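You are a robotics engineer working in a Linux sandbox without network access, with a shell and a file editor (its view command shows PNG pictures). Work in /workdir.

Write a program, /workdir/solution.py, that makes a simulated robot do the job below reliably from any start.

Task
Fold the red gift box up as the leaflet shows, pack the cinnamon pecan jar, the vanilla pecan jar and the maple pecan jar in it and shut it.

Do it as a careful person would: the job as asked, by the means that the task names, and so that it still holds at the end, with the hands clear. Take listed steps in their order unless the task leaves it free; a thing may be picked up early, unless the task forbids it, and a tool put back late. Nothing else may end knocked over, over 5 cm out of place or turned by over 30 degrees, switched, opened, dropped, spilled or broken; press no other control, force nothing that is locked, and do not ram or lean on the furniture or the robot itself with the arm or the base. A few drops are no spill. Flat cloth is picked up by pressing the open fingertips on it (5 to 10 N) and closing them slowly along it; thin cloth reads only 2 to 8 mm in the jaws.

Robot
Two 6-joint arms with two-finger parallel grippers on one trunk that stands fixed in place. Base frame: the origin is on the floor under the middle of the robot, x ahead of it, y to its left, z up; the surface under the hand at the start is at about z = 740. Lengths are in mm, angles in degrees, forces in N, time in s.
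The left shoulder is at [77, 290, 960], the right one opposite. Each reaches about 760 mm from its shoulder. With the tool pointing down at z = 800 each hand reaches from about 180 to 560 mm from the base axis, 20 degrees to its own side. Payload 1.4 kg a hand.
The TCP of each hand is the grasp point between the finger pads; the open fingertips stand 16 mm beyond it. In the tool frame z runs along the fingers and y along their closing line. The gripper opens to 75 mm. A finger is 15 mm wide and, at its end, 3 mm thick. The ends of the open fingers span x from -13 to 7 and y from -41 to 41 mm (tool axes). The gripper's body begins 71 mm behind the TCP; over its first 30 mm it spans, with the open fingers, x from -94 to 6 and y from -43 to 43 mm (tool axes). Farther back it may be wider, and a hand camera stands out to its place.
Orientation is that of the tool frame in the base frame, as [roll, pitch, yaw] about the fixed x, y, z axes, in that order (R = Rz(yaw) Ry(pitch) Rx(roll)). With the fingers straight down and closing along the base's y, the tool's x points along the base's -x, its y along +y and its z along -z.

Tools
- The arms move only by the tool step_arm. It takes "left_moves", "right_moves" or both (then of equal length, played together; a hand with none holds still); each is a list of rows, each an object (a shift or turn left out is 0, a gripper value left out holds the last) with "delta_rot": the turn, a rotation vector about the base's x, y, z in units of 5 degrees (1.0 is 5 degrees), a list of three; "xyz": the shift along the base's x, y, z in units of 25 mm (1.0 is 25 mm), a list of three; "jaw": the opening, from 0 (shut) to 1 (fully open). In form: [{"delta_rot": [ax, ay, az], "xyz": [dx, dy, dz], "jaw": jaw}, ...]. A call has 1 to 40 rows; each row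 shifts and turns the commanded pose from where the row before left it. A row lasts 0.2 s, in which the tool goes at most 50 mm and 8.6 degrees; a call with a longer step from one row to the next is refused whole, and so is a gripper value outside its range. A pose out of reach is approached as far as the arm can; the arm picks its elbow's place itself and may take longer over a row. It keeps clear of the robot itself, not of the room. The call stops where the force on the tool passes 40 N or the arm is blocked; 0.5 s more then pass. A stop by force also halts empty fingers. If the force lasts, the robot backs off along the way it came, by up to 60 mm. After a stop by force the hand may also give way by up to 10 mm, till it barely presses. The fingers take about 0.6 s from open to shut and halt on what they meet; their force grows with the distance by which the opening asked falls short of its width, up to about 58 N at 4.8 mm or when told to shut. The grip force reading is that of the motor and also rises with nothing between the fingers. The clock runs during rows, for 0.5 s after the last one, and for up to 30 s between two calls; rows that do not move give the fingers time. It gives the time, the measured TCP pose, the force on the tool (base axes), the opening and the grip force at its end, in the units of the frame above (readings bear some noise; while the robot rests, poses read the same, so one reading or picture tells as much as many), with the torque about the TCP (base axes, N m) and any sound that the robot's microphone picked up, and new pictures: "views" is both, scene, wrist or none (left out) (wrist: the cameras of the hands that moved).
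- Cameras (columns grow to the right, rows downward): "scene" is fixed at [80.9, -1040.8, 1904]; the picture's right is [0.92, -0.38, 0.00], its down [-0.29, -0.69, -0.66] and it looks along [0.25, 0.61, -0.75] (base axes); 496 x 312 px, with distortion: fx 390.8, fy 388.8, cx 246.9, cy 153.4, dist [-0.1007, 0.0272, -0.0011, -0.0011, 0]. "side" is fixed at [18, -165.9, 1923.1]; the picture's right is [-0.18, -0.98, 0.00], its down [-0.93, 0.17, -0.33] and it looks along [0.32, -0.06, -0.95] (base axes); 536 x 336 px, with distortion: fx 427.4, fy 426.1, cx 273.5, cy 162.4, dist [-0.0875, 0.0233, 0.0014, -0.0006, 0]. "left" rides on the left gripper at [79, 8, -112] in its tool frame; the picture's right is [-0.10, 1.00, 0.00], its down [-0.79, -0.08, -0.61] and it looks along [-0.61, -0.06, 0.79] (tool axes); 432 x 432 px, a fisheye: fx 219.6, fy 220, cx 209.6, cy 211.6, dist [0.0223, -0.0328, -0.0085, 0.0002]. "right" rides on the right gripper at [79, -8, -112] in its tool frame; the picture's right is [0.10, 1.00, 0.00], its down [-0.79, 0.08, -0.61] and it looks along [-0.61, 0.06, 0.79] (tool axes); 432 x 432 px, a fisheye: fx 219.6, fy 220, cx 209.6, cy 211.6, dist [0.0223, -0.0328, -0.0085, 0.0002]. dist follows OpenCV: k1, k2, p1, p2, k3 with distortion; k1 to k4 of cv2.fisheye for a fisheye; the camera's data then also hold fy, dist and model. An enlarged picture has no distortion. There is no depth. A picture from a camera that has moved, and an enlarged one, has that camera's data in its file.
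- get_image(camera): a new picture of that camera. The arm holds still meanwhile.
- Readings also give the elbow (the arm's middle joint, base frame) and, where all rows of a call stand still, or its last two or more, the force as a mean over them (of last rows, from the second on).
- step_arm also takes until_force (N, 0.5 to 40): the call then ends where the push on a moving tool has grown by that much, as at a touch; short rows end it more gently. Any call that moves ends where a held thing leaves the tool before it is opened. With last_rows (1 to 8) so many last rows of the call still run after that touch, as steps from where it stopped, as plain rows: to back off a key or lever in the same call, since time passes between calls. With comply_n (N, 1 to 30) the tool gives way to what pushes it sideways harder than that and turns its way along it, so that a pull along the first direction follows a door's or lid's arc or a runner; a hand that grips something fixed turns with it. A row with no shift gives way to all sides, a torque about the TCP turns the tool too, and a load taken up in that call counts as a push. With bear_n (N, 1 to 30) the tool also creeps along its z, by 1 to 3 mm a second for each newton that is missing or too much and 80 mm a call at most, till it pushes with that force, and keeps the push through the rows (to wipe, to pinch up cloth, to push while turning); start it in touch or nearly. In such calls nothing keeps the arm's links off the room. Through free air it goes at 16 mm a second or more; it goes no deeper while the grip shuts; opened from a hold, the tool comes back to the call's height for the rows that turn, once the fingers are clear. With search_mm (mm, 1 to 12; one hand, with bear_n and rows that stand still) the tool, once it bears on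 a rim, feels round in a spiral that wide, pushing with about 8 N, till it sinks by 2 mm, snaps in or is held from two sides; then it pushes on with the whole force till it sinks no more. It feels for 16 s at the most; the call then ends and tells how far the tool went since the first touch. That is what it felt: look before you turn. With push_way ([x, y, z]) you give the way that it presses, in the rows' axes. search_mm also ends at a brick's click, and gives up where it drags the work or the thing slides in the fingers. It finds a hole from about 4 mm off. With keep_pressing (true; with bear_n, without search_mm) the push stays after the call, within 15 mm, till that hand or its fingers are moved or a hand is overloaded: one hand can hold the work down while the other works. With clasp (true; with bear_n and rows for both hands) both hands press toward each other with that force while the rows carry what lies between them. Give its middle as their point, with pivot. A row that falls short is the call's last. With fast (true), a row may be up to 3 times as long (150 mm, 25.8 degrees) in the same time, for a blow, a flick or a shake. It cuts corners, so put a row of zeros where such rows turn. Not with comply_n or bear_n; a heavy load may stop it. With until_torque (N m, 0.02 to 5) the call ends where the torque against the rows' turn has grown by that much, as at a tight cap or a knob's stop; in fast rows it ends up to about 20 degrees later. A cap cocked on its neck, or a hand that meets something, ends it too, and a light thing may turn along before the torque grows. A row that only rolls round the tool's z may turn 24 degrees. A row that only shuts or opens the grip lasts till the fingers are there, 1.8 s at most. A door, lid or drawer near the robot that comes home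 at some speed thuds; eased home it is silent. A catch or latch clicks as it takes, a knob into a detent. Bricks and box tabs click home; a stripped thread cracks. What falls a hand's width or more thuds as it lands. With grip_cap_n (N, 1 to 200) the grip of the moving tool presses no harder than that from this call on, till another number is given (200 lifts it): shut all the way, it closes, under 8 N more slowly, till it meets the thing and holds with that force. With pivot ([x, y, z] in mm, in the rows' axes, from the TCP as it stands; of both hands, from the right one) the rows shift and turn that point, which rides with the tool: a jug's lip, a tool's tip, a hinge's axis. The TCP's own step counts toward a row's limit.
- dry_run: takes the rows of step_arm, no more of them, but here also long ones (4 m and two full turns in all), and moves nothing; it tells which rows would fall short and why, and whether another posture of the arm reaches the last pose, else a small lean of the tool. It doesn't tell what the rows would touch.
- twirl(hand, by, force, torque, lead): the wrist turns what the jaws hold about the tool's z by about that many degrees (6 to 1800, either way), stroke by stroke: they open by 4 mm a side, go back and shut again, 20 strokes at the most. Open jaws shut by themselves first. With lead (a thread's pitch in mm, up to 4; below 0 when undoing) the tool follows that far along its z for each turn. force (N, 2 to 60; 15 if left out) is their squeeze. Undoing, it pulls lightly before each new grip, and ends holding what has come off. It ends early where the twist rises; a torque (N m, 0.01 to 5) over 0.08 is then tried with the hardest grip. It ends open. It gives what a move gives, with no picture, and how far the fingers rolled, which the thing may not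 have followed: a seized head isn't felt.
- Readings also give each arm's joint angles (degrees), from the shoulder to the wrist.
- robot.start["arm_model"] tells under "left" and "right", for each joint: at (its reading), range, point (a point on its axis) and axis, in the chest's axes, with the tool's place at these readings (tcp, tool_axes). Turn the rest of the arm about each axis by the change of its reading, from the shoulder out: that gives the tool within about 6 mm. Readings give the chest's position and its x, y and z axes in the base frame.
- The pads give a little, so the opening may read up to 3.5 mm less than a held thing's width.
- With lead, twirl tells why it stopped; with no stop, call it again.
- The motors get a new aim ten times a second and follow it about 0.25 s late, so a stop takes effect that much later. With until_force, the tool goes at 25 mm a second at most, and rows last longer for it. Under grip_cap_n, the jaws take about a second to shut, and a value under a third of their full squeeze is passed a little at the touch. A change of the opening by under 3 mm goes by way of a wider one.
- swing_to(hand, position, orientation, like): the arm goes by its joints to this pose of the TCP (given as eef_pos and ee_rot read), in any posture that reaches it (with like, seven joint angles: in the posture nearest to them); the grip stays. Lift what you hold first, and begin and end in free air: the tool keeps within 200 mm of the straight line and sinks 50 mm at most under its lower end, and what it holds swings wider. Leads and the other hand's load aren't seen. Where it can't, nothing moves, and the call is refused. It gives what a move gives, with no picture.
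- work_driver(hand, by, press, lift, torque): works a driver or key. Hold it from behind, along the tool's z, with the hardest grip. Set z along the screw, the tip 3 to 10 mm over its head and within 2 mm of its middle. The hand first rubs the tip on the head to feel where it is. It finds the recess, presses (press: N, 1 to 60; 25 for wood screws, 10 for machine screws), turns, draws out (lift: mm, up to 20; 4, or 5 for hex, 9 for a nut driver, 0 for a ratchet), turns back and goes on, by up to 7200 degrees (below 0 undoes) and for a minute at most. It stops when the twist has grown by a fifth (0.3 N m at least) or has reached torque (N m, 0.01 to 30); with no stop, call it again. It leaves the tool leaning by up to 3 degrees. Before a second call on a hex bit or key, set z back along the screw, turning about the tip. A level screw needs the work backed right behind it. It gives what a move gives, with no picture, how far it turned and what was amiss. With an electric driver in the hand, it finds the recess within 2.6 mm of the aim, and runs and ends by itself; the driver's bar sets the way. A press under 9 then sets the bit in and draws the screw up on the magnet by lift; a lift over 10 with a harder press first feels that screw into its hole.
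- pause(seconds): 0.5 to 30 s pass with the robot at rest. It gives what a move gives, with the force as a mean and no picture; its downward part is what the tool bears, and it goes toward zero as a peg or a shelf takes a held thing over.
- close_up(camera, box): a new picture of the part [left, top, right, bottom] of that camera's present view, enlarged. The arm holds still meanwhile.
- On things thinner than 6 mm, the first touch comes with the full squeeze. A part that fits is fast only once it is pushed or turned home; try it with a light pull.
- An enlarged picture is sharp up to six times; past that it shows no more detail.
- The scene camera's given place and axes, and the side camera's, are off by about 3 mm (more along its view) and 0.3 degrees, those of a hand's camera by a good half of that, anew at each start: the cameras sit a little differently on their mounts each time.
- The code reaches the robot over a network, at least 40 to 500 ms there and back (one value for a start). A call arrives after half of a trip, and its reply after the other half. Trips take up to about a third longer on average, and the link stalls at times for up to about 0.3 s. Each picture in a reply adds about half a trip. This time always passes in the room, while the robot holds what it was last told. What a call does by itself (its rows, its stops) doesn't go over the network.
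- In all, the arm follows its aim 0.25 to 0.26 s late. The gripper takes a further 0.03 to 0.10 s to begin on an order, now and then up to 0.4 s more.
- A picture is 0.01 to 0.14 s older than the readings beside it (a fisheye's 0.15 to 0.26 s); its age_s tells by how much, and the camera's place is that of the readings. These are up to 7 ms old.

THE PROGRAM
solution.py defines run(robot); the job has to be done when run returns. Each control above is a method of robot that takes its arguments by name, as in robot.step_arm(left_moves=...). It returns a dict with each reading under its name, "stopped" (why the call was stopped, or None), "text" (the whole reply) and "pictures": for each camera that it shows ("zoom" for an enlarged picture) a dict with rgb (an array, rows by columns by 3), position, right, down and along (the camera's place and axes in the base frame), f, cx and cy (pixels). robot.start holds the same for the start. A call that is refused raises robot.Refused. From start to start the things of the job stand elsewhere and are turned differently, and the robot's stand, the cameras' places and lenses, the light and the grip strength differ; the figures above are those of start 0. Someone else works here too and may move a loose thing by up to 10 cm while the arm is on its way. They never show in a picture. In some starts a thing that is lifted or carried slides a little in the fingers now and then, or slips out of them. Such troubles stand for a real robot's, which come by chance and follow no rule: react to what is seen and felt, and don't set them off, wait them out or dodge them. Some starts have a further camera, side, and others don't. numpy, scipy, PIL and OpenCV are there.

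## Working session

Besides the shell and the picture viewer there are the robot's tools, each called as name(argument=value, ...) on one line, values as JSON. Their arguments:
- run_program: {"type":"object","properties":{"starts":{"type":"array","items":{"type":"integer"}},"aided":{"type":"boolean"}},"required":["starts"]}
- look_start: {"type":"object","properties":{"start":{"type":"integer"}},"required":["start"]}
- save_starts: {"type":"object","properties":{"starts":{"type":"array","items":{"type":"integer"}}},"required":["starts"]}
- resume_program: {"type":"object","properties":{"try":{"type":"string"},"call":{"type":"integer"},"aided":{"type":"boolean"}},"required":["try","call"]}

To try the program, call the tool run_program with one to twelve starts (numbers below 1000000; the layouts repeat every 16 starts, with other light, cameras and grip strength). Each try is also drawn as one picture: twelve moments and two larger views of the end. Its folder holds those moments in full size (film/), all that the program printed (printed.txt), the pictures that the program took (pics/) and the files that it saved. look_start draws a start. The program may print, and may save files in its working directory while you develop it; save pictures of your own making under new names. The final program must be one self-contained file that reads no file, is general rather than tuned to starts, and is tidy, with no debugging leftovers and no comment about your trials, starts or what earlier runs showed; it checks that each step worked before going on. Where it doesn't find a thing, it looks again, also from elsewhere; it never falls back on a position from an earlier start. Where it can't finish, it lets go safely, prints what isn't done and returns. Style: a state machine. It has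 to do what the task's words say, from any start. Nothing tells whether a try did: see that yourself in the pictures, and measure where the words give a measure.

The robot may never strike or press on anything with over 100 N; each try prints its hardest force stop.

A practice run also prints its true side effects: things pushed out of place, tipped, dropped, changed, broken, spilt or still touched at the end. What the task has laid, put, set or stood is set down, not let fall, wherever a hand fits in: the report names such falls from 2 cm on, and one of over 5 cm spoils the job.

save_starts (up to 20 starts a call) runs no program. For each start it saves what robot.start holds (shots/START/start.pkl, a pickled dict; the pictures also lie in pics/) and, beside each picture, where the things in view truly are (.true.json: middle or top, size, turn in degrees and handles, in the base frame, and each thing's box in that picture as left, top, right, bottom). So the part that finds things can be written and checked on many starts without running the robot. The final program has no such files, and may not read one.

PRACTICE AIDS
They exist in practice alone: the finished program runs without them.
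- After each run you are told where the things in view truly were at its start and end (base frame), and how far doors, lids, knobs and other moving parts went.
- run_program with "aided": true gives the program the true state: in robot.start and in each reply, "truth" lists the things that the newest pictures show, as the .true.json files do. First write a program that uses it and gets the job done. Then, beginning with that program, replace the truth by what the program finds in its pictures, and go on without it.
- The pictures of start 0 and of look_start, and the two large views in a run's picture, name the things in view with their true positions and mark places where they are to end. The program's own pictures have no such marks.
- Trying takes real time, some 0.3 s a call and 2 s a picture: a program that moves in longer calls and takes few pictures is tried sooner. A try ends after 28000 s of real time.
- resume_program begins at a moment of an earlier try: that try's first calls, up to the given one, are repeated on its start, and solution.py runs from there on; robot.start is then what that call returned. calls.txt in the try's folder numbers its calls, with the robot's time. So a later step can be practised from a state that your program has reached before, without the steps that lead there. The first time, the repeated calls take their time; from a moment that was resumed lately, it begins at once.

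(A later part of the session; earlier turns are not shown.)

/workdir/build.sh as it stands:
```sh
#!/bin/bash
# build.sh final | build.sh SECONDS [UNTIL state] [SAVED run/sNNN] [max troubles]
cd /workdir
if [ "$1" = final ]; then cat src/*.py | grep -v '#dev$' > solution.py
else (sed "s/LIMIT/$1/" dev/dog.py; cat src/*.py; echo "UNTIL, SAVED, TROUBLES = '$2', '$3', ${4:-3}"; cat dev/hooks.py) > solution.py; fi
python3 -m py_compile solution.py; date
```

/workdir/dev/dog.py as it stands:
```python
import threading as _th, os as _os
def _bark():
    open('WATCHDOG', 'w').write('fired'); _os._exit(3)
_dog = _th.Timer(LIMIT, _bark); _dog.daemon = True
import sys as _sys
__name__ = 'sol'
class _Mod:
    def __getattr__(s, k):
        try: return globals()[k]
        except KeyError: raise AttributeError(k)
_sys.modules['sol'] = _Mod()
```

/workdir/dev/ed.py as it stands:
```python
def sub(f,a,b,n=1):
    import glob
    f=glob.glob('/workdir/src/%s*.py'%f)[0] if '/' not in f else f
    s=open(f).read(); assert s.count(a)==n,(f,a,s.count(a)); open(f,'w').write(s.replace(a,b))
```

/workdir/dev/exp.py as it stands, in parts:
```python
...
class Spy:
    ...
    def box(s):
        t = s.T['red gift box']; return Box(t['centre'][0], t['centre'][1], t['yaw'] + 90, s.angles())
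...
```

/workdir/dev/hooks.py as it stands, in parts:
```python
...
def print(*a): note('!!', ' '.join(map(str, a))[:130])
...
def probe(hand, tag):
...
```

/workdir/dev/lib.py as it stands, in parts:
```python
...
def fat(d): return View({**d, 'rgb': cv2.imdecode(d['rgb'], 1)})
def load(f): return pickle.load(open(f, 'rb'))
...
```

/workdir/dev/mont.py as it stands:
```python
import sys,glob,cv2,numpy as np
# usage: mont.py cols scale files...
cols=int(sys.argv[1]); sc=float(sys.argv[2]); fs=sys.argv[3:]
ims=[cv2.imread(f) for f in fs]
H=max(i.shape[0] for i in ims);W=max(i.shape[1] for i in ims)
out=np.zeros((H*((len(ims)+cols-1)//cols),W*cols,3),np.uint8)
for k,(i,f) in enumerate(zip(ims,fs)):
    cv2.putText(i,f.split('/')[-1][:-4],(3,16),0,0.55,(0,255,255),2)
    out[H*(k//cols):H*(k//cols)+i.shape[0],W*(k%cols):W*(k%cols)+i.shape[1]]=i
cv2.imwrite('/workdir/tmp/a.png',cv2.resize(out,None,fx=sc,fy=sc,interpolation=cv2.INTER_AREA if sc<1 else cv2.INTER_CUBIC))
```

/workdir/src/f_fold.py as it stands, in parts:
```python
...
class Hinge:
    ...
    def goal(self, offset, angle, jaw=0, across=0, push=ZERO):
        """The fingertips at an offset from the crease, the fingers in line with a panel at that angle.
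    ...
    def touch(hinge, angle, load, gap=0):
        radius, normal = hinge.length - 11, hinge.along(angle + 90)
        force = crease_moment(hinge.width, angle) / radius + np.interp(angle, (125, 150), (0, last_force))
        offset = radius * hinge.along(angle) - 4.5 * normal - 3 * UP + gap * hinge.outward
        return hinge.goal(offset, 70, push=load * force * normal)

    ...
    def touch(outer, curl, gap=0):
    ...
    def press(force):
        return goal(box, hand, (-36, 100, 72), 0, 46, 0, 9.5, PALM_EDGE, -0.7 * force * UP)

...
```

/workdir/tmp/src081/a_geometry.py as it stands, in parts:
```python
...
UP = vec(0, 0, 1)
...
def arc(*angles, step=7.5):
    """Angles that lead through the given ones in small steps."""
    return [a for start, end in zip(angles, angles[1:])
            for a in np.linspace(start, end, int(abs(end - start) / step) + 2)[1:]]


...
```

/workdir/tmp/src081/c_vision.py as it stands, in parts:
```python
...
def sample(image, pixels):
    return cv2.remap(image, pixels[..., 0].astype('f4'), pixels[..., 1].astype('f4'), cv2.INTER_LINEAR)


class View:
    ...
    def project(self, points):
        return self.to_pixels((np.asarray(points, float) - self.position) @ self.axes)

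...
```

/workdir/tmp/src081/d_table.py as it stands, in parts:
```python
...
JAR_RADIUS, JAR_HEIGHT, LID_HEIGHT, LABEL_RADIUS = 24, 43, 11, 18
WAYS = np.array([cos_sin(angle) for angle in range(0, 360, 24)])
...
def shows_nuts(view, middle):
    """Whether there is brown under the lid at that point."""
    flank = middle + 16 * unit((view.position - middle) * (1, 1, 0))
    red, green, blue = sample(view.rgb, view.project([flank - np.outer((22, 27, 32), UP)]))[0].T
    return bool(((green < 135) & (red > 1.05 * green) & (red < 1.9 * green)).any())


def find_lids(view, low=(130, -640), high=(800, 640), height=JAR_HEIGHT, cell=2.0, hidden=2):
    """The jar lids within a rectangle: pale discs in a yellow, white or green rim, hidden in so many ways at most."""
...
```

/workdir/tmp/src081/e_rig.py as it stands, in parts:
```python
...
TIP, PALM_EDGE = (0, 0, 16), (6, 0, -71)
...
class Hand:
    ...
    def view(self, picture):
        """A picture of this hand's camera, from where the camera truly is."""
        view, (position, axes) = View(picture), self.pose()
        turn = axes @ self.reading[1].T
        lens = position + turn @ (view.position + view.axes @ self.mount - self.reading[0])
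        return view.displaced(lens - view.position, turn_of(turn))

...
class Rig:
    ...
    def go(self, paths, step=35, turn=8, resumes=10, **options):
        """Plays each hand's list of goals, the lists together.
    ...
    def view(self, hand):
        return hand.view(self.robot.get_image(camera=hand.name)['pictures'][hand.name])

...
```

View /workdir/tmp/a.png

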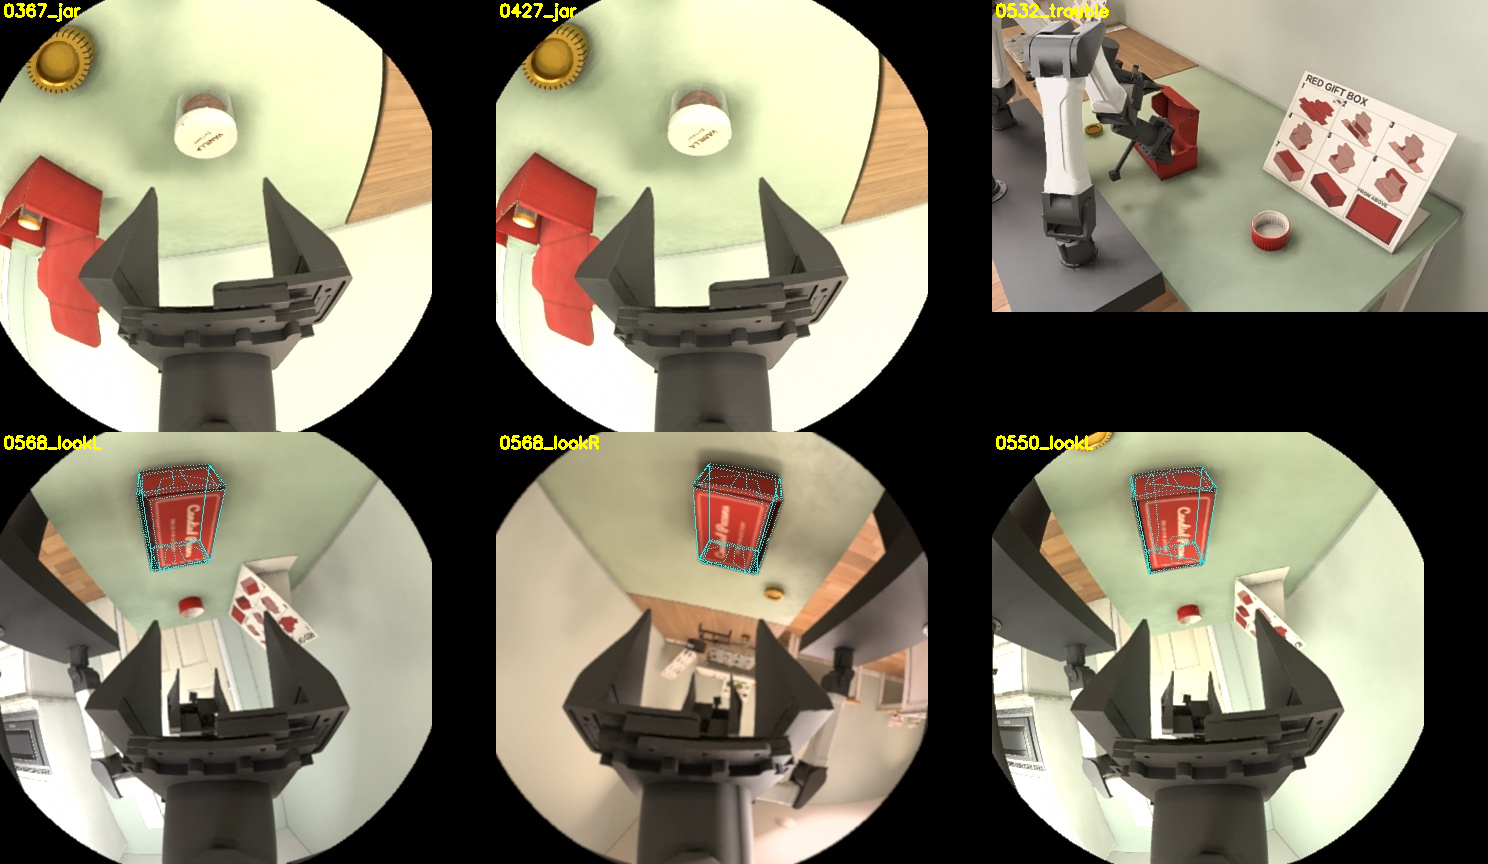

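```bash
cd /workdir && cat dev/lib.py | cut -c1-200; grep -n "class View" -A50 src/*.py | cut -d- -f3- | sed -n 1,50p; cat > tmp/t.py <<'E'
import sys; sys.path.insert(0,'/workdir/dev')
import lib
from lib import *
def nl(view, middle, hidden):
    def ring(image, radius):
        return sample(image, view.project(middle + radius * np.c_[WAYS, np.zeros(len(WAYS))])[None])[0]
    label, rim = ring(view.rgb, LABEL_RADIUS - 3.5), ring(view.rgb, JAR_RADIUS - 3)
    paper = np.median(label, 0)
    print(middle.round(), 'even', np.sort(label.min(1))[hidden + 1]/paper.min(), 'filled', np.sort(ring(view.rgb, 8)[:, 1])[9]/paper[1], 'stand', ring((view.table | view.card).astype('f4'), JAR_RADIUS + 9).mean(), paper, view.table_pallor, np.median(rim,0)/paper, ring(view.table.astype('f4'), 12).mean(), shows_nuts(view, middle))
    return old(view, middle, hidden)
old=lib.name_lid; lib.name_lid=nl
for n in (367,397,427):
    v,spot=load('/workdir/runs/082_start70/%04d_jar.pkl'%n); print(find_lids(fat(v),spot-75,spot+75,cell=1.,hidden=5))
E
python3 tmp/t.py
```

```text
import glob, pickle, sys, types
src = ''.join(open(f).read() for f in sorted(glob.glob('/workdir/src/*.py')))
m = types.ModuleType('sol'); sys.modules['sol'] = sys.modules['<run_path>'] = m; exec(compile('\n'.join(l if not l.endswith('#dev') else '' for l in src.split('\n')), 'sol', 'exec'), m.__dict__); glob
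np.set_printoptions(precision=1, suppress=True, linewidth=200)
def fat(d): return View({**d, 'rgb': cv2.imdecode(d['rgb'], 1)})
def load(f): return pickle.load(open(f, 'rb'))
def tile(ims, cols, name='/workdir/tmp/a.png'):
    h = max(i.shape[0] for i in ims); w = max(i.shape[1] for i in ims); rows = -(-len(ims) // cols); o = np.zeros((rows * h, cols * w, 3), 'u1')
    for k, i in enumerate(ims): o[k // cols * h:k // cols * h + i.shape[0], k % cols * w:k % cols * w + i.shape[1]] = i if i.ndim == 3 else i[..., None]
    cv2.imwrite(name, o)
def label(im, t): return cv2.putText(np.ascontiguousarray(im), str(t), (3, 14), 0, .5, (0, 255, 255), 1)
src/c_vision.py:7:class View:
    """A picture with its camera, and which of its pixels show red card or the bare table."""

    def __init__(self, picture):
        self.rgb = np.asarray(picture['rgb']).astype('f4')
        self.position = vec(*picture['position'])
        u, _, vt = np.linalg.svd(np.array([picture['right'], picture['down'], picture['along']], float).T)
        self.axes = u @ vt
        self.focal = vec(picture['f'], picture.get('fy', picture['f']))
        self.centre = vec(picture['cx'], picture['cy'])
        self.fisheye = picture.get('model') == 'fisheye'
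        self.distortion = vec(*picture.get('dist', np.zeros(5)))

        red, green, blue = cv2.split(self.rgb)
        light = red + green + blue + 30
        self.excess = red - 2 * green + blue
        self.redness = self.excess / light
        tint = cv2.blur(np.dstack([self.redness, (red - blue) / light]), (3, 3))
        greenish = (tint[..., 0] < -0.03) & (light > 270)
        table_tint = np.median(tint[greenish], 0) if greenish.any() else vec(-0.1, 0)
        self.card = (tint[..., 0] > 0.17) & (light > 70)
        self.lit = light > 230
        self.table = (np.abs(tint - table_tint + (0.015, 0)) < (0.045, 0.07)).all(-1) & self.lit
        self.table_pallor = np.median(self.rgb[self.table].min(1)) if self.table.any() else 120

    def to_pixels(self, rays):
        """Where rays, given in the camera's axes, fall in the picture."""
        k = self.distortion
        if self.fisheye:
            radius = np.hypot(rays[..., 0], rays[..., 1]) + 1e-9
            angle = np.minimum(np.arctan2(radius, rays[..., 2]), 1.35)
            bent = angle * np.polyval([*k[::-1], 1], angle ** 2)
            return rays[..., :2] * (bent / radius)[..., None] * self.focal + self.centre
        depth = np.maximum(rays[..., 2], 1e-3)
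        x, y = rays[..., 0] / depth, rays[..., 1] / depth
        square = np.minimum(x * x + y * y, 2.5)
        gain = np.polyval([k[4], k[1], k[0], 1], square)
        return np.stack([x * gain + 2 * k[2] * x * y + k[3] * (square + 2 * x * x),
                         y * gain + 2 * k[3] * x * y + k[2] * (square + 2 * y * y)], -1) * self.focal + self.centre

    def project(self, points):
        return self.to_pixels((np.asarray(points, float) - self.position) @ self.axes)

    def rays(self, pixels):
        """The pixels' lines of sight in the base frame."""
        def ray(plane):
            if not self.fisheye:
                return unit(np.c_[plane, np.ones(len(plane))])
            angle = np.linalg.norm(plane, axis=1, keepdims=True)
            return np.c_[unit(plane) * np.sin(angle), np.cos(angle)]
[]
[]
[Lid(jar='vanilla', spot=array([416.1, 300.7]), score=np.float32(0.4913478))]
```

```bash
cd /workdir && cat > dev/tops.py <<'E'
import sys,glob,re,pickle
rows=[]
for d in sorted(sum((glob.glob('/workdir/runs/%s_*'%a) for a in sys.argv[1:]),[])):
    L=open(d+'/log.txt').read(); A={}
    m=re.search(r'# (\d+) pack_jars',L)
    if not m: continue
    for f in sorted(glob.glob(d+'/*_fit.pkl')):
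        if int(f.split('/')[-1][:4])>=int(m[1]):
            A=pickle.load(open(f,'rb'))[-1]; break
    for t in 'LR':
        st=re.search(r'stood \| %s (\S+) e (\S+) F (\S+)'%t,L); ro=re.findall(r'rolled \| %s (\S+) e (\S+) F (\S+) (\S+)'%t,L)
        pre=L[:st.start()]; err=re.findall(r'look \S+ err (\S+)',pre)[-1]
        rows.append((A.get('top'+t,0),d[-11:].replace('start',''),t,'err',err,'st',st[1],'ro',ro[0][0],ro[0][2],ro[0][3],len(ro)))
for r in sorted(rows): print(*r)
E
python3 dev/tops.py 081 082
```

```text
0 081_16 L err 9,6,1 st 24,79,64 ro 22,97,25 2,-1,1 o10.9 2
0 081_16 R err 5,5,1 st 25,-76,64 ro 23,-96,26 4,3,1 o9.1 1
0 081_17 L err -3,5,1 st 23,78,63 ro 19,97,25 -2,2,2 o9.9 1
0 081_17 R err -11,10,1 st 26,-79,66 ro 22,-98,23 2,0,0 o10.7 1
0 081_18 L err -2,-1,1 st 26,79,64 ro 23,97,25 1,-1,1 o11.2 1
0 081_18 R err -7,0,1 st 22,-78,66 ro 21,-96,23 1,2,0 o10.7 1
0 081_19 L err 6,1,0 st 27,78,63 ro 23,97,23 1,-1,1 o10.7 1
0 081_19 R err 3,0,1 st 24,-78,65 ro 18,-100,24 3,2,0 o10.8 1
0 081_21 L err 6,-6,0 st 26,79,65 ro 22,96,24 0,0,0 o10.4 2
0 081_21 R err 2,-4,0 st 22,-78,64 ro 21,-97,25 2,2,0 o10.4 1
0 081_22 R err -4,4,0 st 24,-77,65 ro 21,-97,23 2,2,-1 o9.0 1
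0 081_24 R err -7,6,0 st 25,-81,64 ro 22,-98,25 1,2,0 o11.1 1
0 081_27 L err 4,-1,1 st 25,79,63 ro 21,98,23 2,-5,-2 o8.6 1
0 081_27 R err 3,0,0 st 24,-77,63 ro 16,-96,19 2,0,1 o9.5 1
0 081_29 R err 4,4,1 st 25,-77,62 ro 25,-95,23 -3,0,4 o9.5 1
0 081_30 L err -4,5,1 st 27,79,62 ro 22,98,22 0,1,0 o10.9 1
0 081_30 R err -7,7,0 st 24,-77,64 ro 21,-98,25 0,2,1 o9.0 1
0 081_33 L err 3,0,0 st 26,79,62 ro 24,99,24 0,-1,0 o10.2 1
0 081_33 R err -1,1,0 st 27,-78,66 ro 23,-96,25 0,1,0 o10.1 1
0 081_44 L err 0,0,1 st 26,78,63 ro 22,97,23 1,-2,0 o9.4 1
0 081_44 R err -3,1,0 st 25,-77,64 ro 21,-99,23 -1,1,1 o9.8 1
0 082_48 L err 2,7,1 st 27,79,63 ro 26,95,27 -2,1,2 o10.7 1
0 082_48 R err 2,7,0 st 24,-76,63 ro 24,-95,25 1,3,3 o9.7 1
0 082_52 L err 0,3,1 st 23,77,64 ro 20,97,23 -1,0,0 o10.6 3
0 082_52 R err -7,3,1 st 27,-78,61 ro 23,-98,20 1,0,0 o9.7 1
0 082_53 R err -3,-4,0 st 26,-77,65 ro 27,-94,27 -3,0,3 o9.3 1
0 082_55 L err 1,5,1 st 25,79,63 ro 22,97,25 1,-1,1 o10.9 1
0 082_55 R err -6,7,1 st 27,-79,64 ro 24,-96,26 -1,-1,-1 o9.2 1
0 082_57 L err 3,0,1 st 24,78,65 ro 22,97,24 1,-3,-1 o9.1 1
0 082_57 R err 0,-1,1 st 24,-77,65 ro 22,-96,25 0,2,0 o10.6 1
0 082_58 L err -6,4,1 st 26,78,63 ro 23,97,24 3,-2,1 o10.1 1
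0 082_58 R err -9,3,1 st 25,-78,66 ro 22,-97,24 0,2,4 o8.7 1
0 082_60 L err 2,-2,0 st 25,78,64 ro 26,96,27 2,-1,0 o10.5 2
0 082_60 R err -4,-2,0 st 22,-78,64 ro 20,-97,26 -1,0,0 o10.4 1
0 082_63 R err -2,0,0 st 24,-78,64 ro 21,-98,24 1,0,0 o10.8 1
0 082_67 L err 4,-1,0 st 26,80,65 ro 22,100,24 3,-4,-2 o10.6 1
0 082_67 R err 2,0,0 st 26,-79,65 ro 21,-99,22 0,1,2 o9.9 1
0 082_70 L err 4,3,1 st 22,79,64 ro 20,99,24 2,-2,0 o10.3 1
0 082_70 R err 3,4,0 st 22,-78,64 ro 19,-102,25 3,3,0 o9.8 1
0 082_72 L err -5,-2,1 st 26,79,64 ro 23,98,23 2,0,0 o11.6 2
0 082_72 R err -6,-3,0 st 24,-78,63 ro 22,-97,26 -1,0,0 o10.4 1
0 082_75 L err -6,2,0 st 29,79,66 ro 24,99,26 0,2,1 o9.0 2
0 082_75 R err -10,1,0 st 24,-76,61 ro 20,-96,19 -2,0,8 o9.6 1
80.7 081_22 L err -5,2,0 st 26,79,63 ro 25,91,26 1,1,2 o20.4 3
81.2 082_63 L err 4,-2,1 st 26,79,64 ro 23,99,25 3,-2,-1 o9.6 1
85.8 082_53 L err 0,-5,0 st 24,79,63 ro 24,94,26 1,0,3 o14.6 2
86.6 081_29 L err 13,2,2 st 25,77,66 ro 21,95,24 1,-2,0 o11.7 2
87.2 081_24 L err 0,6,1 st 25,77,64 ro 22,94,25 3,-3,-3 o9.8 2
```

```bash
cd /workdir && for d in runs/081_* runs/082_*; do python3 - $d <<'E'
import sys,glob,pickle,re
d=sys.argv[1]; L=open(d+'/log.txt').read(); A=pickle.load(open(sorted(glob.glob(d+'/*_fit.pkl'))[-1],'rb'))[-1]
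p=re.findall(r'pressed (.*)',L); t=re.findall(r'top([LR])=85/(\d+)',L); T=dict(t)
print(d[5:], p[-1:] , {k:round(A[k]) for k in ('back','lid','flap','front') if k in A}, T)
E
done; grep -n "def crease_moment" -A4 src/*.py | cut -d- -f3-; grep -n "def rest_angle" -A3 src/*.py | cut -d- -f3-
sed -i 's/old=lib.name_lid; lib.name_lid=nl/old=m.name_lid; m.name_lid=nl; np.set_printoptions(precision=2)/' tmp/t.py; python3 tmp/t.py
```

```text
081_start16 ['| L -38,2,63 e -1,3,-1 F 1,0,7 o74.8'] {} {'L': '78', 'R': '76'}
081_start17 ['| L -36,-1,64 e 0,0,-1 F 2,1,4 o75.0'] {'lid': 99} {'L': '78', 'R': '80'}
081_start18 ['| L -37,4,64 e 0,4,-1 F 0,-1,12 o74.7'] {} {'L': '80', 'R': '80'}
081_start19 ['| L -37,1,63 e 0,2,-1 F 0,0,8 o75.2'] {} {'L': '80', 'R': '76'}
081_start21 ['| L -39,2,63 e -1,3,-1 F 0,-1,7 o74.5'] {} {}
081_start22 ['| L -37,3,64 e 0,3,0 F -3,2,8 o74.7'] {} {'R': '78'}
081_start24 ['| L -38,-1,64 e -1,-1,-1 F 0,1,4 o75.0'] {} {'R': '80'}
081_start27 ['| L -38,3,62 e -1,3,-2 F 0,0,8 o75.1'] {} {'L': '78', 'R': '80'}
081_start29 ['| L -39,4,63 e 0,4,-1 F 1,0,8 o74.7'] {} {}
081_start30 ['| L -32,3,68 e 6,3,4 F 0,0,15 o75.0'] {} {'R': '76'}
081_start33 ['| L -38,0,61 e -1,0,-3 F 0,1,8 o74.8'] {} {'L': '78', 'R': '80'}
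081_start44 ['| L -38,3,63 e -1,4,-1 F -1,2,9 o74.8'] {} {'L': '77'}
082_start48 ['| L -38,3,63 e 0,4,-1 F 1,-1,7 o74.8'] {} {}
082_start52 ['| L -39,1,64 e -2,2,0 F 1,0,4 o75.0'] {} {'L': '77', 'R': '76'}
082_start53 ['| L -34,0,63 e 2,1,-1 F 1,1,5 o75.1'] {} {'R': '80'}
082_start55 ['| L -38,0,64 e -1,1,0 F 1,0,6 o74.8'] {} {'L': '80', 'R': '78'}
082_start57 ['| L -36,2,64 e 0,2,0 F 0,-1,10 o74.8'] {} {'L': '78', 'R': '78'}
082_start58 ['| L -37,5,62 e 0,5,-2 F -1,-1,8 o75.1'] {} {'L': '80', 'R': '79'}
082_start60 ['| L -39,3,63 e -2,4,-1 F 1,0,10 o75.2'] {} {'L': '78', 'R': '78'}
082_start63 ['| L -39,4,63 e -1,5,-1 F -1,-1,9 o74.7'] {} {'R': '78'}
082_start67 ['| L -39,4,63 e -1,4,-1 F 1,-1,11 o74.9'] {} {'L': '78'}
082_start70 ['| L -39,3,63 e -1,4,-2 F 0,-1,6 o74.7'] {} {'L': '77'}
082_start72 [] {'lid': -1, 'flap': 0} {'L': '76'}
082_start75 ['| L -31,-2,65 e 7,-1,0 F 1,0,4 o74.7'] {} {'L': '78'}
src/b_box.py:50:def crease_moment(width, angle):
    """The moment in N mm that bends a fresh crease of that width to that angle."""
    return 0.02 * width * min(angle, 5.7 + 0.43 * angle)


src/b_box.py:45:def rest_angle(bent):
    """The angle to which a crease springs back from that bend."""
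    return 0.58 * (bent - 13)

[404. 306. 783.] even 0.98802835 filled 1.0017878 stand 0.8830729 [255.   254.54 211.44] 183.0 [0.72 0.71 0.7 ] 0.3125 False
[403. 302. 783.] even 0.999405 filled 1.0043908 stand 0.89479166 [254.42 253.77 210.09] 183.0 [0.67 0.68 0.68] 0.32552084 False
[408. 309. 783.] even 0.99192697 filled 1.0017267 stand 0.878776 [254.76 254.5  213.14] 183.0 [0.88 0.8  0.74] 0.26666668 False
[365. 350. 783.] even 0.9891978 filled 1.0015385 stand 0.74375 [253.91 254.54 207.03] 183.0 [1. 1. 1.] 1.0 False
[416. 300. 783.] even 0.9966429 filled 0.9977693 stand 0.8666667 [254.94 254.79 209.73] 183.0 [1.   1.   1.03] 0.6244792 True
[404. 295. 783.] even 0.9929651 filled 1.0058242 stand 0.90377605 [254.24 253.52 208.78] 183.0 [0.76 0.69 0.62] 0.23606771 False
[404. 308. 783.] even 0.99659795 filled 1.0034386 stand 0.8888021 [254.07 253.9  211.84] 183.0 [0.72 0.7  0.69] 0.2704427 False
[406. 308. 783.] even 0.980135 filled 1.0017818 stand 0.95872396 [254.5  254.31 218.96] 183.0 [0.75 0.77 0.69] 0.28958333 False
[472. 251. 783.] even 0.9933543 filled 1.0032581 stand 1.0 [219.69 229.   178.69] 183.0 [1. 1. 1.] 1.0 False
[]
[404. 301. 783.] even 0.98360556 filled 1.0281003 stand 0.8 [253.33 247.3  196.81] 171.0 [0.86 0.8  0.76] 0.27708334 False
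[404. 306. 783.] even 0.999483 filled 1.0313448 stand 0.8 [254.93 247.25 196.43] 171.0 [0.66 0.68 0.66] 0.3013672 False
[367. 353. 783.] even 0.98639137 filled 1.0023015 stand 0.93333334 [237.39 244.41 192.32] 171.0 [1.   0.99 1.  ] 1.0 False
[366. 355. 783.] even 0.99896586 filled 0.9952088 stand 0.87291664 [237.45 246.22 192.64] 171.0 [1.01 1.   1.  ] 1.0 False
[417. 300. 783.] even 0.9900759 filled 1.000628 stand 0.8666667 [255.   248.81 195.62] 171.0 [0.97 0.94 1.01] 0.8 True
[404. 296. 783.] even 0.98698264 filled 1.0324708 stand 0.7798177 [254.38 246.38 194.9 ] 171.0 [0.72 0.66 0.62] 0.32897136 False
[409. 298. 783.] even 0.9847051 filled 1.0330601 stand 0.9096354 [248.14 242.52 198.25] 171.0 [1.03 1.   0.98] 0.29361978 True
[472. 245. 783.] even 0.992326 filled 1.0067657 stand 0.93333334 [204.94 212.47 165.69] 171.0 [0.99 1.   0.99] 1.0 False
[473. 258. 783.] even 0.9955121 filled 1.0039216 stand 1.0 [200.52 209.18 162.33] 171.0 [1.01 1.01 1.01] 1.0 False
[]
[404. 306. 783.] even 0.98689586 filled 1.0007106 stand 0.8666667 [254.91 254.24 221.78] 185.0 [0.75 0.75 0.71] 0.15416667 False
[409. 311. 783.] even 0.9802335 filled 0.999977 stand 0.91009116 [254.81 254.8  218.47] 185.0 [0.91 0.86 0.79] 0.2 False
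[367. 352. 783.] even 0.9916495 filled 0.9992261 stand 0.6666667 [254.71 254.9  212.38] 185.0 [1. 1. 1.] 0.743099 False
[416. 301. 783.] even 0.9987676 filled 0.999509 stand 0.8666667 [254.74 254.56 214.75] 185.0 [1.   1.   1.02] 0.41458333 True
[404. 297. 783.] even 0.98613733 filled 1.0024196 stand 0.93333334 [255.   254.27 215.  ] 185.0 [0.98 0.97 0.93] 0.23613282 False
[409. 298. 783.] even 0.97291154 filled 1.0021185 stand 0.93333334 [254.66 254.46 223.3 ] 185.0 [1.   1.   0.96] 0.20911458 True
[473. 244. 783.] even 0.9926536 filled 1.010238 stand 0.93333334 [226.02 235.03 183.98] 185.0 [1.   1.   0.99] 1.0 False
[474. 259. 783.] even 0.9888886 filled 0.99189174 stand 1.0 [223.87 234.14 181.67] 185.0 [1. 1. 1.] 1.0 False
[Lid(jar='vanilla', spot=array([416.12, 300.7 ]), score=np.float32(0.4913478))]
```

```bash
cd /workdir && python3 - <<'E'
import sys,re; sys.path.insert(0,'/workdir/dev')
from ed import sub
sub('d', """    return 'vanilla' if green > 0.75 and ring(view.table.astype('f4'), 12).mean() < 0.5 else None""",
"""    white = green > 0.75 and (ring(view.table.astype('f4'), 12).mean() < 0.5 or shows_nuts(view, middle))
    return 'vanilla' if white else None""")
sub('h', """    rig.go({hand: [hand.goal] * 15})""", """    rig.go({hand: [press(180 - box['back'], 10)] * 15})""")
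sub('f', """    def press(force):
        return goal(box, hand, (-36, 100, 72), 0, 46, 0, 9.5, PALM_EDGE, -0.7 * force * UP)

    def press_home():
""", """    def press(force, jaw=9.5):
        return goal(box, hand, (-36, 104.75 - jaw / 2, 72), 0, 46, 0, jaw, PALM_EDGE, -0.7 * force * UP)

    def press_home():
        rig.go({hand: [press(4, hand.goal.jaw)]}, step=2)
        probe(hand, 'touched')  #dev
""")
sub('f', """    for start in (max(curl, 90), 140, 140, 140, 140):
        rig.go({hand: [touch(90, angle) for angle in arc(start, 180, step=7)]})
        probe(hand, 'rolled')  #dev
        if hand.opening < 14:""", """    for curls in [(max(curl, 90), 164)] + [(140, 180)] * 5:
        rig.go({hand: [touch(90, angle) for angle in arc(*curls, step=7)]})
        probe(hand, 'rolled')  #dev
        if hand.opening < hand.goal.jaw + 4.5:""")
E
grep "lock_left" runs/082_start52/log.txt | head -1; n=$(grep "lock_left" runs/082_start52/log.txt | head -1 | cut -d' ' -f2); ./build.sh 1500 pack_jars 082_start52/s$n 2
```

```text
# 306 lock_left t=431 real=559
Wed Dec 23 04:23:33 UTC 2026
```

resume_program(try="082_start52", call=306, aided=true)

```text
start 52: the program ran to its end; ended at 584 s after 185 calls; force stops 0; side effects: none; picture: runs/083_start52/film.png
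truly, at the start (base frame, mm): red gift box middle [312.0, 64.0, 741.0], turned -91.0 degrees; cinnamon pecan jar middle [411.0, 401.0, 761.0], turned 44.0 degrees; red gift box inside top [316.0, 64.0, 743.0], turned -91.0 degrees; vanilla pecan jar middle [394.0, 294.0, 761.0], turned -68.0 degrees; maple pecan jar middle [328.0, -422.0, 761.0], turned -39.0 degrees; red gift box left outer wall middle [315.0, 200.0, 741.0], turned to -0.0 degrees (shut 90.0, open 0.0); red gift box left wall top middle [316.0, 236.0, 741.0], turned to 0.0 degrees (shut 90.0, open 0.0); red gift box left inner wall middle [316.0, 271.0, 741.0], turned to 0.0 degrees (shut 90.0, open 0.0); red gift box left back ear middle [402.0, 187.0, 741.0], turned to 0.0 degrees (shut 90.0, open 0.0); red gift box right outer wall middle [309.0, -72.0, 741.0], turned to -0.0 degrees (shut 90.0, open 0.0); red gift box right front ear middle [222.0, -59.0, 741.0], turned to -0.0 degrees (shut 90.0, open 0.0); red gift box right wall top middle [308.0, -108.0, 741.0], turned to 0.0 degrees (shut 90.0, open 0.0); red gift box left front ear middle [227.0, 191.0, 741.0], turned to -0.0 degrees (shut 90.0, open 0.0); red gift box right inner wall middle [307.0, -143.0, 741.0], turned to 0.0 degrees (shut 90.0, open 0.0); red gift box right back ear middle [397.0, -63.0, 741.0], turned to 0.0 degrees (shut 90.0, open 0.0); red gift box left lid wing middle [491.0, 176.0, 741.0], turned to 0.0 degrees (shut 90.0, open 0.0)
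truly, at the end (base frame, mm): red gift box middle [440.0, -6.0, 741.0], turned -88.0 degrees; cinnamon pecan jar middle [403.0, 455.0, 761.0], turned 54.0 degrees; red gift box inside top [444.0, -6.0, 743.0], turned -88.0 degrees; vanilla pecan jar middle [511.0, 355.0, 761.0], turned -58.0 degrees; maple pecan jar middle [328.0, -422.0, 761.0], turned -39.0 degrees; red gift box right lid wing middle [516.0, -119.0, 861.0], turned to 0.5 degrees (shut 90.0, open 0.0); red gift box left lid wing middle [508.0, 112.0, 861.0], turned to -1.4 degrees (shut 90.0, open 0.0); red gift box tuck flap middle [523.0, -3.0, 943.0], turned to -0.1 degrees (shut 90.0, open 0.0); red gift box right wall top middle [444.0, -106.0, 807.0], turned to 80.4 degrees (shut 90.0, open 0.0); red gift box left wall top middle [436.0, 94.0, 807.0], turned to 76.0 degrees (shut 90.0, open 0.0); red gift box lid middle [512.0, -3.0, 860.0], turned to -0.9 degrees (shut 90.0, open 0.0); red gift box right outer wall middle [444.0, -110.0, 774.0], turned to 89.6 degrees (shut 90.0, open 0.0); red gift box right inner wall middle [444.0, -103.0, 776.0], turned to 98.8 degrees (shut 90.0, open 0.0); red gift box right front ear middle [411.0, -108.0, 774.0], turned to 89.5 degrees (shut 90.0, open 0.0); red gift box right back ear middle [479.0, -105.0, 775.0], turned to 89.6 degrees (shut 90.0, open 0.0); red gift box left inner wall middle [436.0, 90.0, 776.0], turned to 103.2 degrees (shut 90.0, open 0.0)
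truly, parts that move: red gift box left outer wall turns from 90 (shut) to 0 (open) degrees: -0 at the start, -1.7 to 90.4 on the way, 89.7 at the end; red gift box left wall top turns from 90 (shut) to 0 (open) degrees: 0 at the start, -3.1 to 80.3 on the way, 76 at the end; red gift box left inner wall turns from 90 (shut) to 0 (open) degrees: 0 at the start, 0 to 131.5 on the way, 103.2 at the end; red gift box left back ear turns from 90 (shut) to 0 (open) degrees: 0 at the start, 0 to 172 on the way, 89.5 at the end; red gift box right outer wall turns from 90 (shut) to 0 (open) degrees: -0 at the start, -0.2 to 90.4 on the way, 89.6 at the end; red gift box right front ear turns from 90 (shut) to 0 (open) degrees: -0 at the start, -78.8 to 159.6 on the way, 89.5 at the end; red gift box right wall top turns from 90 (shut) to 0 (open) degrees: 0 at the start, -0.4 to 81 on the way, 80.4 at the end; red gift box left front ear turns from 90 (shut) to 0 (open) degrees: -0 at the start, -78.8 to 159.8 on the way, 89.5 at the end
```

```bash
cd /workdir; cut -c1-170 runs/083*/log.txt
```

```text
# 307 lock_left t=433 real=0
  310 aim  err -2,2,0 R153/0.96(1,-1,0) L271/0.99(0,-3,0) 
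  314 grip right back ear | R 99,-100,30 e 3,0,2 F -2,-3,0 o2.1
  317 grip left back ear | L 56,101,49 e -1,1,0 F -2,-1,1 o2.2
  323 look 423,2,-2 err -2,2,1 L132/0.99(1,0,-2) R235/0.93(1,2,-1) feR=87/82
  328 grip right ears | R 1,-99,11 e 0,1,-3 F 0,-1,4 o2.0
  331 look 422,2,-2 err -2,1,0 L150/0.99(0,0,-1) 
  336 stood outerL=90 topL=26 innerL=59 @424,0,-3,0 | L 25,77,65 e 5,-1,7 F 0,2,4 o58.6
  339 rolled outerL=90 topL=31 innerL=132 @424,-1,-2,0 | L 21,90,25 e 1,-3,2 F -3,1,2 o22.2
  342 touched outerL=90 topL=41 innerL=124 @425,-1,-3,0 | L 27,92,18 e -3,-2,2 F -7,2,18 o22.3
  345 press 8 clicks 0 outerL=90 topL=60 innerL=119 @425,-1,-3,0 | L 29,98,17 e -2,-2,1 F -4,-2,18 o9.0
  348 press 16 clicks 0 outerL=90 topL=66 innerL=114 @425,-1,-3,0 | L 28,97,15 e -3,-3,-1 F -3,-4,16 o12.9
  351 press 24 clicks 0 outerL=90 topL=66 innerL=113 @425,-1,-3,0 | L 25,100,13 e -6,0,-3 F -1,-2,19 o8.8
  354 press 32 clicks 0 outerL=90 topL=67 innerL=112 @425,-1,-3,0 | L 22,100,11 e -8,0,-5 F 6,-3,20 o8.9
  358 rolled outerL=90 topL=58 innerL=120 @425,-2,-3,0 | L 20,98,23 e 0,-2,0 F -1,-2,0 o9.8
  361 touched outerL=90 topL=69 innerL=111 @426,-1,-3,0 | L 25,99,15 e -6,-1,-1 F -7,1,17 o9.7
  364 press 8 clicks 0 outerL=90 topL=70 innerL=110 @426,-1,-3,0 | L 24,99,14 e -7,-1,-2 F -8,2,22 o9.8
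  367 press 16 clicks 0 outerL=90 topL=70 innerL=109 @426,-1,-3,0 | L 23,98,13 e -8,-2,-3 F -4,0,21 o9.8
  370 press 24 clicks 0 outerL=90 topL=70 innerL=109 @426,-1,-3,0 | L 19,100,9 e -12,0,-6 F -2,-1,25 o9.7
  373 press 32 clicks 0 outerL=90 topL=70 innerL=109 @426,-1,-3,0 | L 16,100,7 e -14,0,-9 F 3,-2,25 o9.7
  377 rolled outerL=90 topL=60 innerL=119 @427,-2,-3,0 | L 21,98,23 e 1,-2,0 F 2,-2,-3 o11.2
  380 touched outerL=90 topL=69 innerL=111 @427,-2,-4,0 | L 25,98,15 e -6,-2,-1 F -8,3,17 o9.7
  383 press 8 clicks 0 outerL=90 topL=69 innerL=110 @427,-2,-4,0 | L 25,98,15 e -6,-2,-1 F -6,0,17 o10.1
  386 press 16 clicks 0 outerL=90 topL=70 innerL=110 @427,-2,-4,0 | L 24,98,14 e -7,-2,-2 F -2,0,17 o10.1
  389 press 24 clicks 0 outerL=90 topL=70 innerL=110 @427,-2,-4,0 | L 21,98,12 e -10,-2,-4 F -1,1,22 o10.1
  392 press 32 clicks 0 outerL=90 topL=70 innerL=109 @427,-2,-4,0 | L 17,100,8 e -13,0,-8 F 3,-1,24 o10.1
  396 rolled outerL=90 topL=60 innerL=120 @426,-2,-3,0 | L 21,97,23 e 1,-3,1 F 1,-1,-2 o8.8
  399 touched outerL=90 topL=65 innerL=115 @427,-2,-4,0 | L 26,98,16 e -5,-2,0 F -8,1,14 o8.9
  402 press 8 clicks 0 outerL=90 topL=67 innerL=113 @427,-2,-4,0 | L 25,98,15 e -6,-2,-1 F -4,0,16 o8.9
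  405 press 16 clicks 0 outerL=90 topL=68 innerL=112 @427,-2,-4,0 | L 24,98,14 e -7,-2,-2 F -1,1,17 o9.3
  408 press 24 clicks 0 outerL=90 topL=69 innerL=111 @427,-2,-4,0 | L 21,99,11 e -10,-1,-5 F -4,2,26 o9.3
  411 press 32 clicks 0 outerL=90 topL=69 innerL=111 @427,-2,-4,0 | L 17,99,8 e -13,-1,-8 F 1,0,25 o9.3
  415 rolled outerL=90 topL=60 innerL=120 @427,-2,-3,0 | L 21,97,23 e 1,-2,1 F 0,-2,-1 o9.1
  418 touched outerL=90 topL=67 innerL=112 @427,-2,-4,0 | L 25,99,15 e -6,-1,-1 F -9,1,14 o9.1
  421 press 8 clicks 0 outerL=90 topL=68 innerL=111 @427,-2,-4,0 | L 24,99,15 e -6,-1,-1 F -6,-1,18 o9.3
  424 press 16 clicks 0 outerL=90 topL=69 innerL=111 @427,-2,-4,0 | L 23,98,14 e -7,-2,-2 F -1,-1,17 o9.4
  427 press 24 clicks 0 outerL=90 topL=70 innerL=110 @427,-2,-4,0 | L 20,99,11 e -10,-1,-5 F -4,1,25 o9.5
  430 press 32 clicks 0 outerL=90 topL=70 innerL=110 @427,-2,-4,0 | L 17,100,8 e -13,0,-8 F 0,-2,25 o9.4
  434 rolled outerL=90 topL=60 innerL=119 @426,-2,-3,0 | L 20,97,23 e 0,-3,1 F 1,-1,-2 o9.7
  437 touched outerL=90 topL=68 innerL=112 @427,-2,-3,0 | L 24,98,15 e -6,-2,-1 F -6,0,16 o9.7
  440 press 8 clicks 0 outerL=90 topL=69 innerL=111 @427,-2,-3,0 | L 24,99,15 e -6,-1,-1 F -7,0,17 o9.7
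  443 press 16 clicks 0 outerL=90 topL=69 innerL=110 @427,-2,-4,0 | L 23,98,14 e -8,-2,-2 F 0,-2,19 o9.7
  446 press 24 clicks 0 outerL=90 topL=70 innerL=110 @427,-2,-4,0 | L 19,100,11 e -12,0,-5 F -4,-1,22 o9.8
  449 press 32 clicks 0 outerL=90 topL=76 innerL=104 @427,-2,-4,0 | L 16,100,6 e -15,0,-10 F 1,-1,24 o9.7
   > 450 heard: click, click
  456 look 423,-1,-5 err -5,1,-1 L380/0.96(0,1,0) R274/0.86(-1,-1,2) front=90 back=82
# 456 lock_left t=547 real=240
# 456 lock_right t=547 real=240
  459 aim  err -5,1,-1 L173/0.98(-2,-2,-1) 
  466 look 426,-2,0 err -6,3,0 L118/0.98(0,2,-1) R302/0.87(-2,1,-1) 
  470 stood outerR=90 topR=23 innerR=67 @434,-1,0,0 | R 27,-77,62 e 7,1,4 F -2,-2,2 o59.1
  473 rolled back=83 outerR=90 topR=36 innerR=128 @434,0,0,0 | R 21,-90,22 e 1,4,0 F -2,-2,1 o22.6
   > 474 stopped in row 4 (right hand): the held thing left the tool; the commanded pose is now the measured one
  477 touched back=83 outerR=89 topR=80 innerR=88 @438,2,2,0 | R 31,-92,17 e 1,2,1 F -8,0,18 o22.2
   > 478 stopped in row 4 (right hand): the held thing left the tool; the commanded pose is now the measured one
  481 press 8 clicks 0 front=88 outerR=90 topR=74 innerR=105 @440,2,2,0 | R 34,-96,18 e 3,4,2 F -5,-1,16 o9.1
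   > 482 heard: click, click
  484 press 16 clicks 2 front=88 outerR=90 topR=81 innerR=100 @440,2,2,0 | R 32,-97,15 e 1,3,-1 F -3,1,25 o9.8
  491 look 438,-4,2 err -2,2,0 L298/0.93(1,1,-1) R337/0.85(-1,-1,-1) front=88 back=82
# 491 lock_right t=584 real=286
# 491 pack_jars t=584 real=286
# END stopped t=584 real=286 cpu=4
```

```bash
cd /workdir && python3 - <<'E'
import sys,re; sys.path.insert(0,'/workdir/dev')
from ed import sub
sub('f', """    def press(force, jaw=9.5):
        return goal(box, hand, (-36, 104.75 - jaw / 2, 72), 0, 46, 0, jaw, PALM_EDGE, -0.7 * force * UP)

    def press_home():
        rig.go({hand: [press(4, hand.goal.jaw)]}, step=2)
        probe(hand, 'touched')  #dev
""", """    def press(force):
        return goal(box, hand, (-36, 100, 72), 0, 46, 0, 9.5, PALM_EDGE, -0.7 * force * UP)

    def press_home():
""")
sub('f', """    for curls in [(max(curl, 90), 164)] + [(140, 180)] * 5:
        rig.go({hand: [touch(90, angle) for angle in arc(*curls, step=7)]})
        probe(hand, 'rolled')  #dev
        if hand.opening < hand.goal.jaw + 4.5:""", """    for start in (max(curl, 90), 140, 140, 140, 140):
        rig.go({hand: [touch(90, angle) for angle in arc(start, 180, step=7)]})
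        probe(hand, 'rolled')  #dev
        if hand.opening < 14:""")
E
ls runs/083_start52 | grep '^03[3-7]' | tr '\n' ' '; python3 dev/mont.py 3 1 runs/083_start52/0331_lookL.jpg runs/083_start52/03*_stood*.jpg runs/083_start52/033*_rolled*.jpg runs/083_start52/037*_press-32.jpg
```

```text
0331_fit.pkl 0331_lookL.jpg 0335_stood.jpg 0338_rolled.jpg 0341_touched.jpg 0344_press-8-clicks-0.jpg 0347_press-16-clicks-0.jpg 0350_press-24-clicks-0.jpg 0353_press-32-clicks-0.jpg 0357_rolled.jpg 0360_touched.jpg 0363_press-8-clicks-0.jpg 0366_press-16-clicks-0.jpg 0369_press-24-clicks-0.jpg 0372_press-32-clicks-0.jpg 0376_rolled.jpg 0379_touched.jpg [ WARN:0@0.015] global loadsave.cpp:275 findDecoder imread_('runs/083_start52/037*_press-32.jpg'): can't open/read file: check file path/integrity
Traceback (most recent call last):
  File "/workdir/dev/mont.py", line 5, in <module>
    H=max(i.shape[0] for i in ims);W=max(i.shape[1] for i in ims)
  File "/workdir/dev/mont.py", line 5, in <genexpr>
    H=max(i.shape[0] for i in ims);W=max(i.shape[1] for i in ims)
          ^^^^^^^
AttributeError: 'NoneType' object has no attribute 'shape'
```

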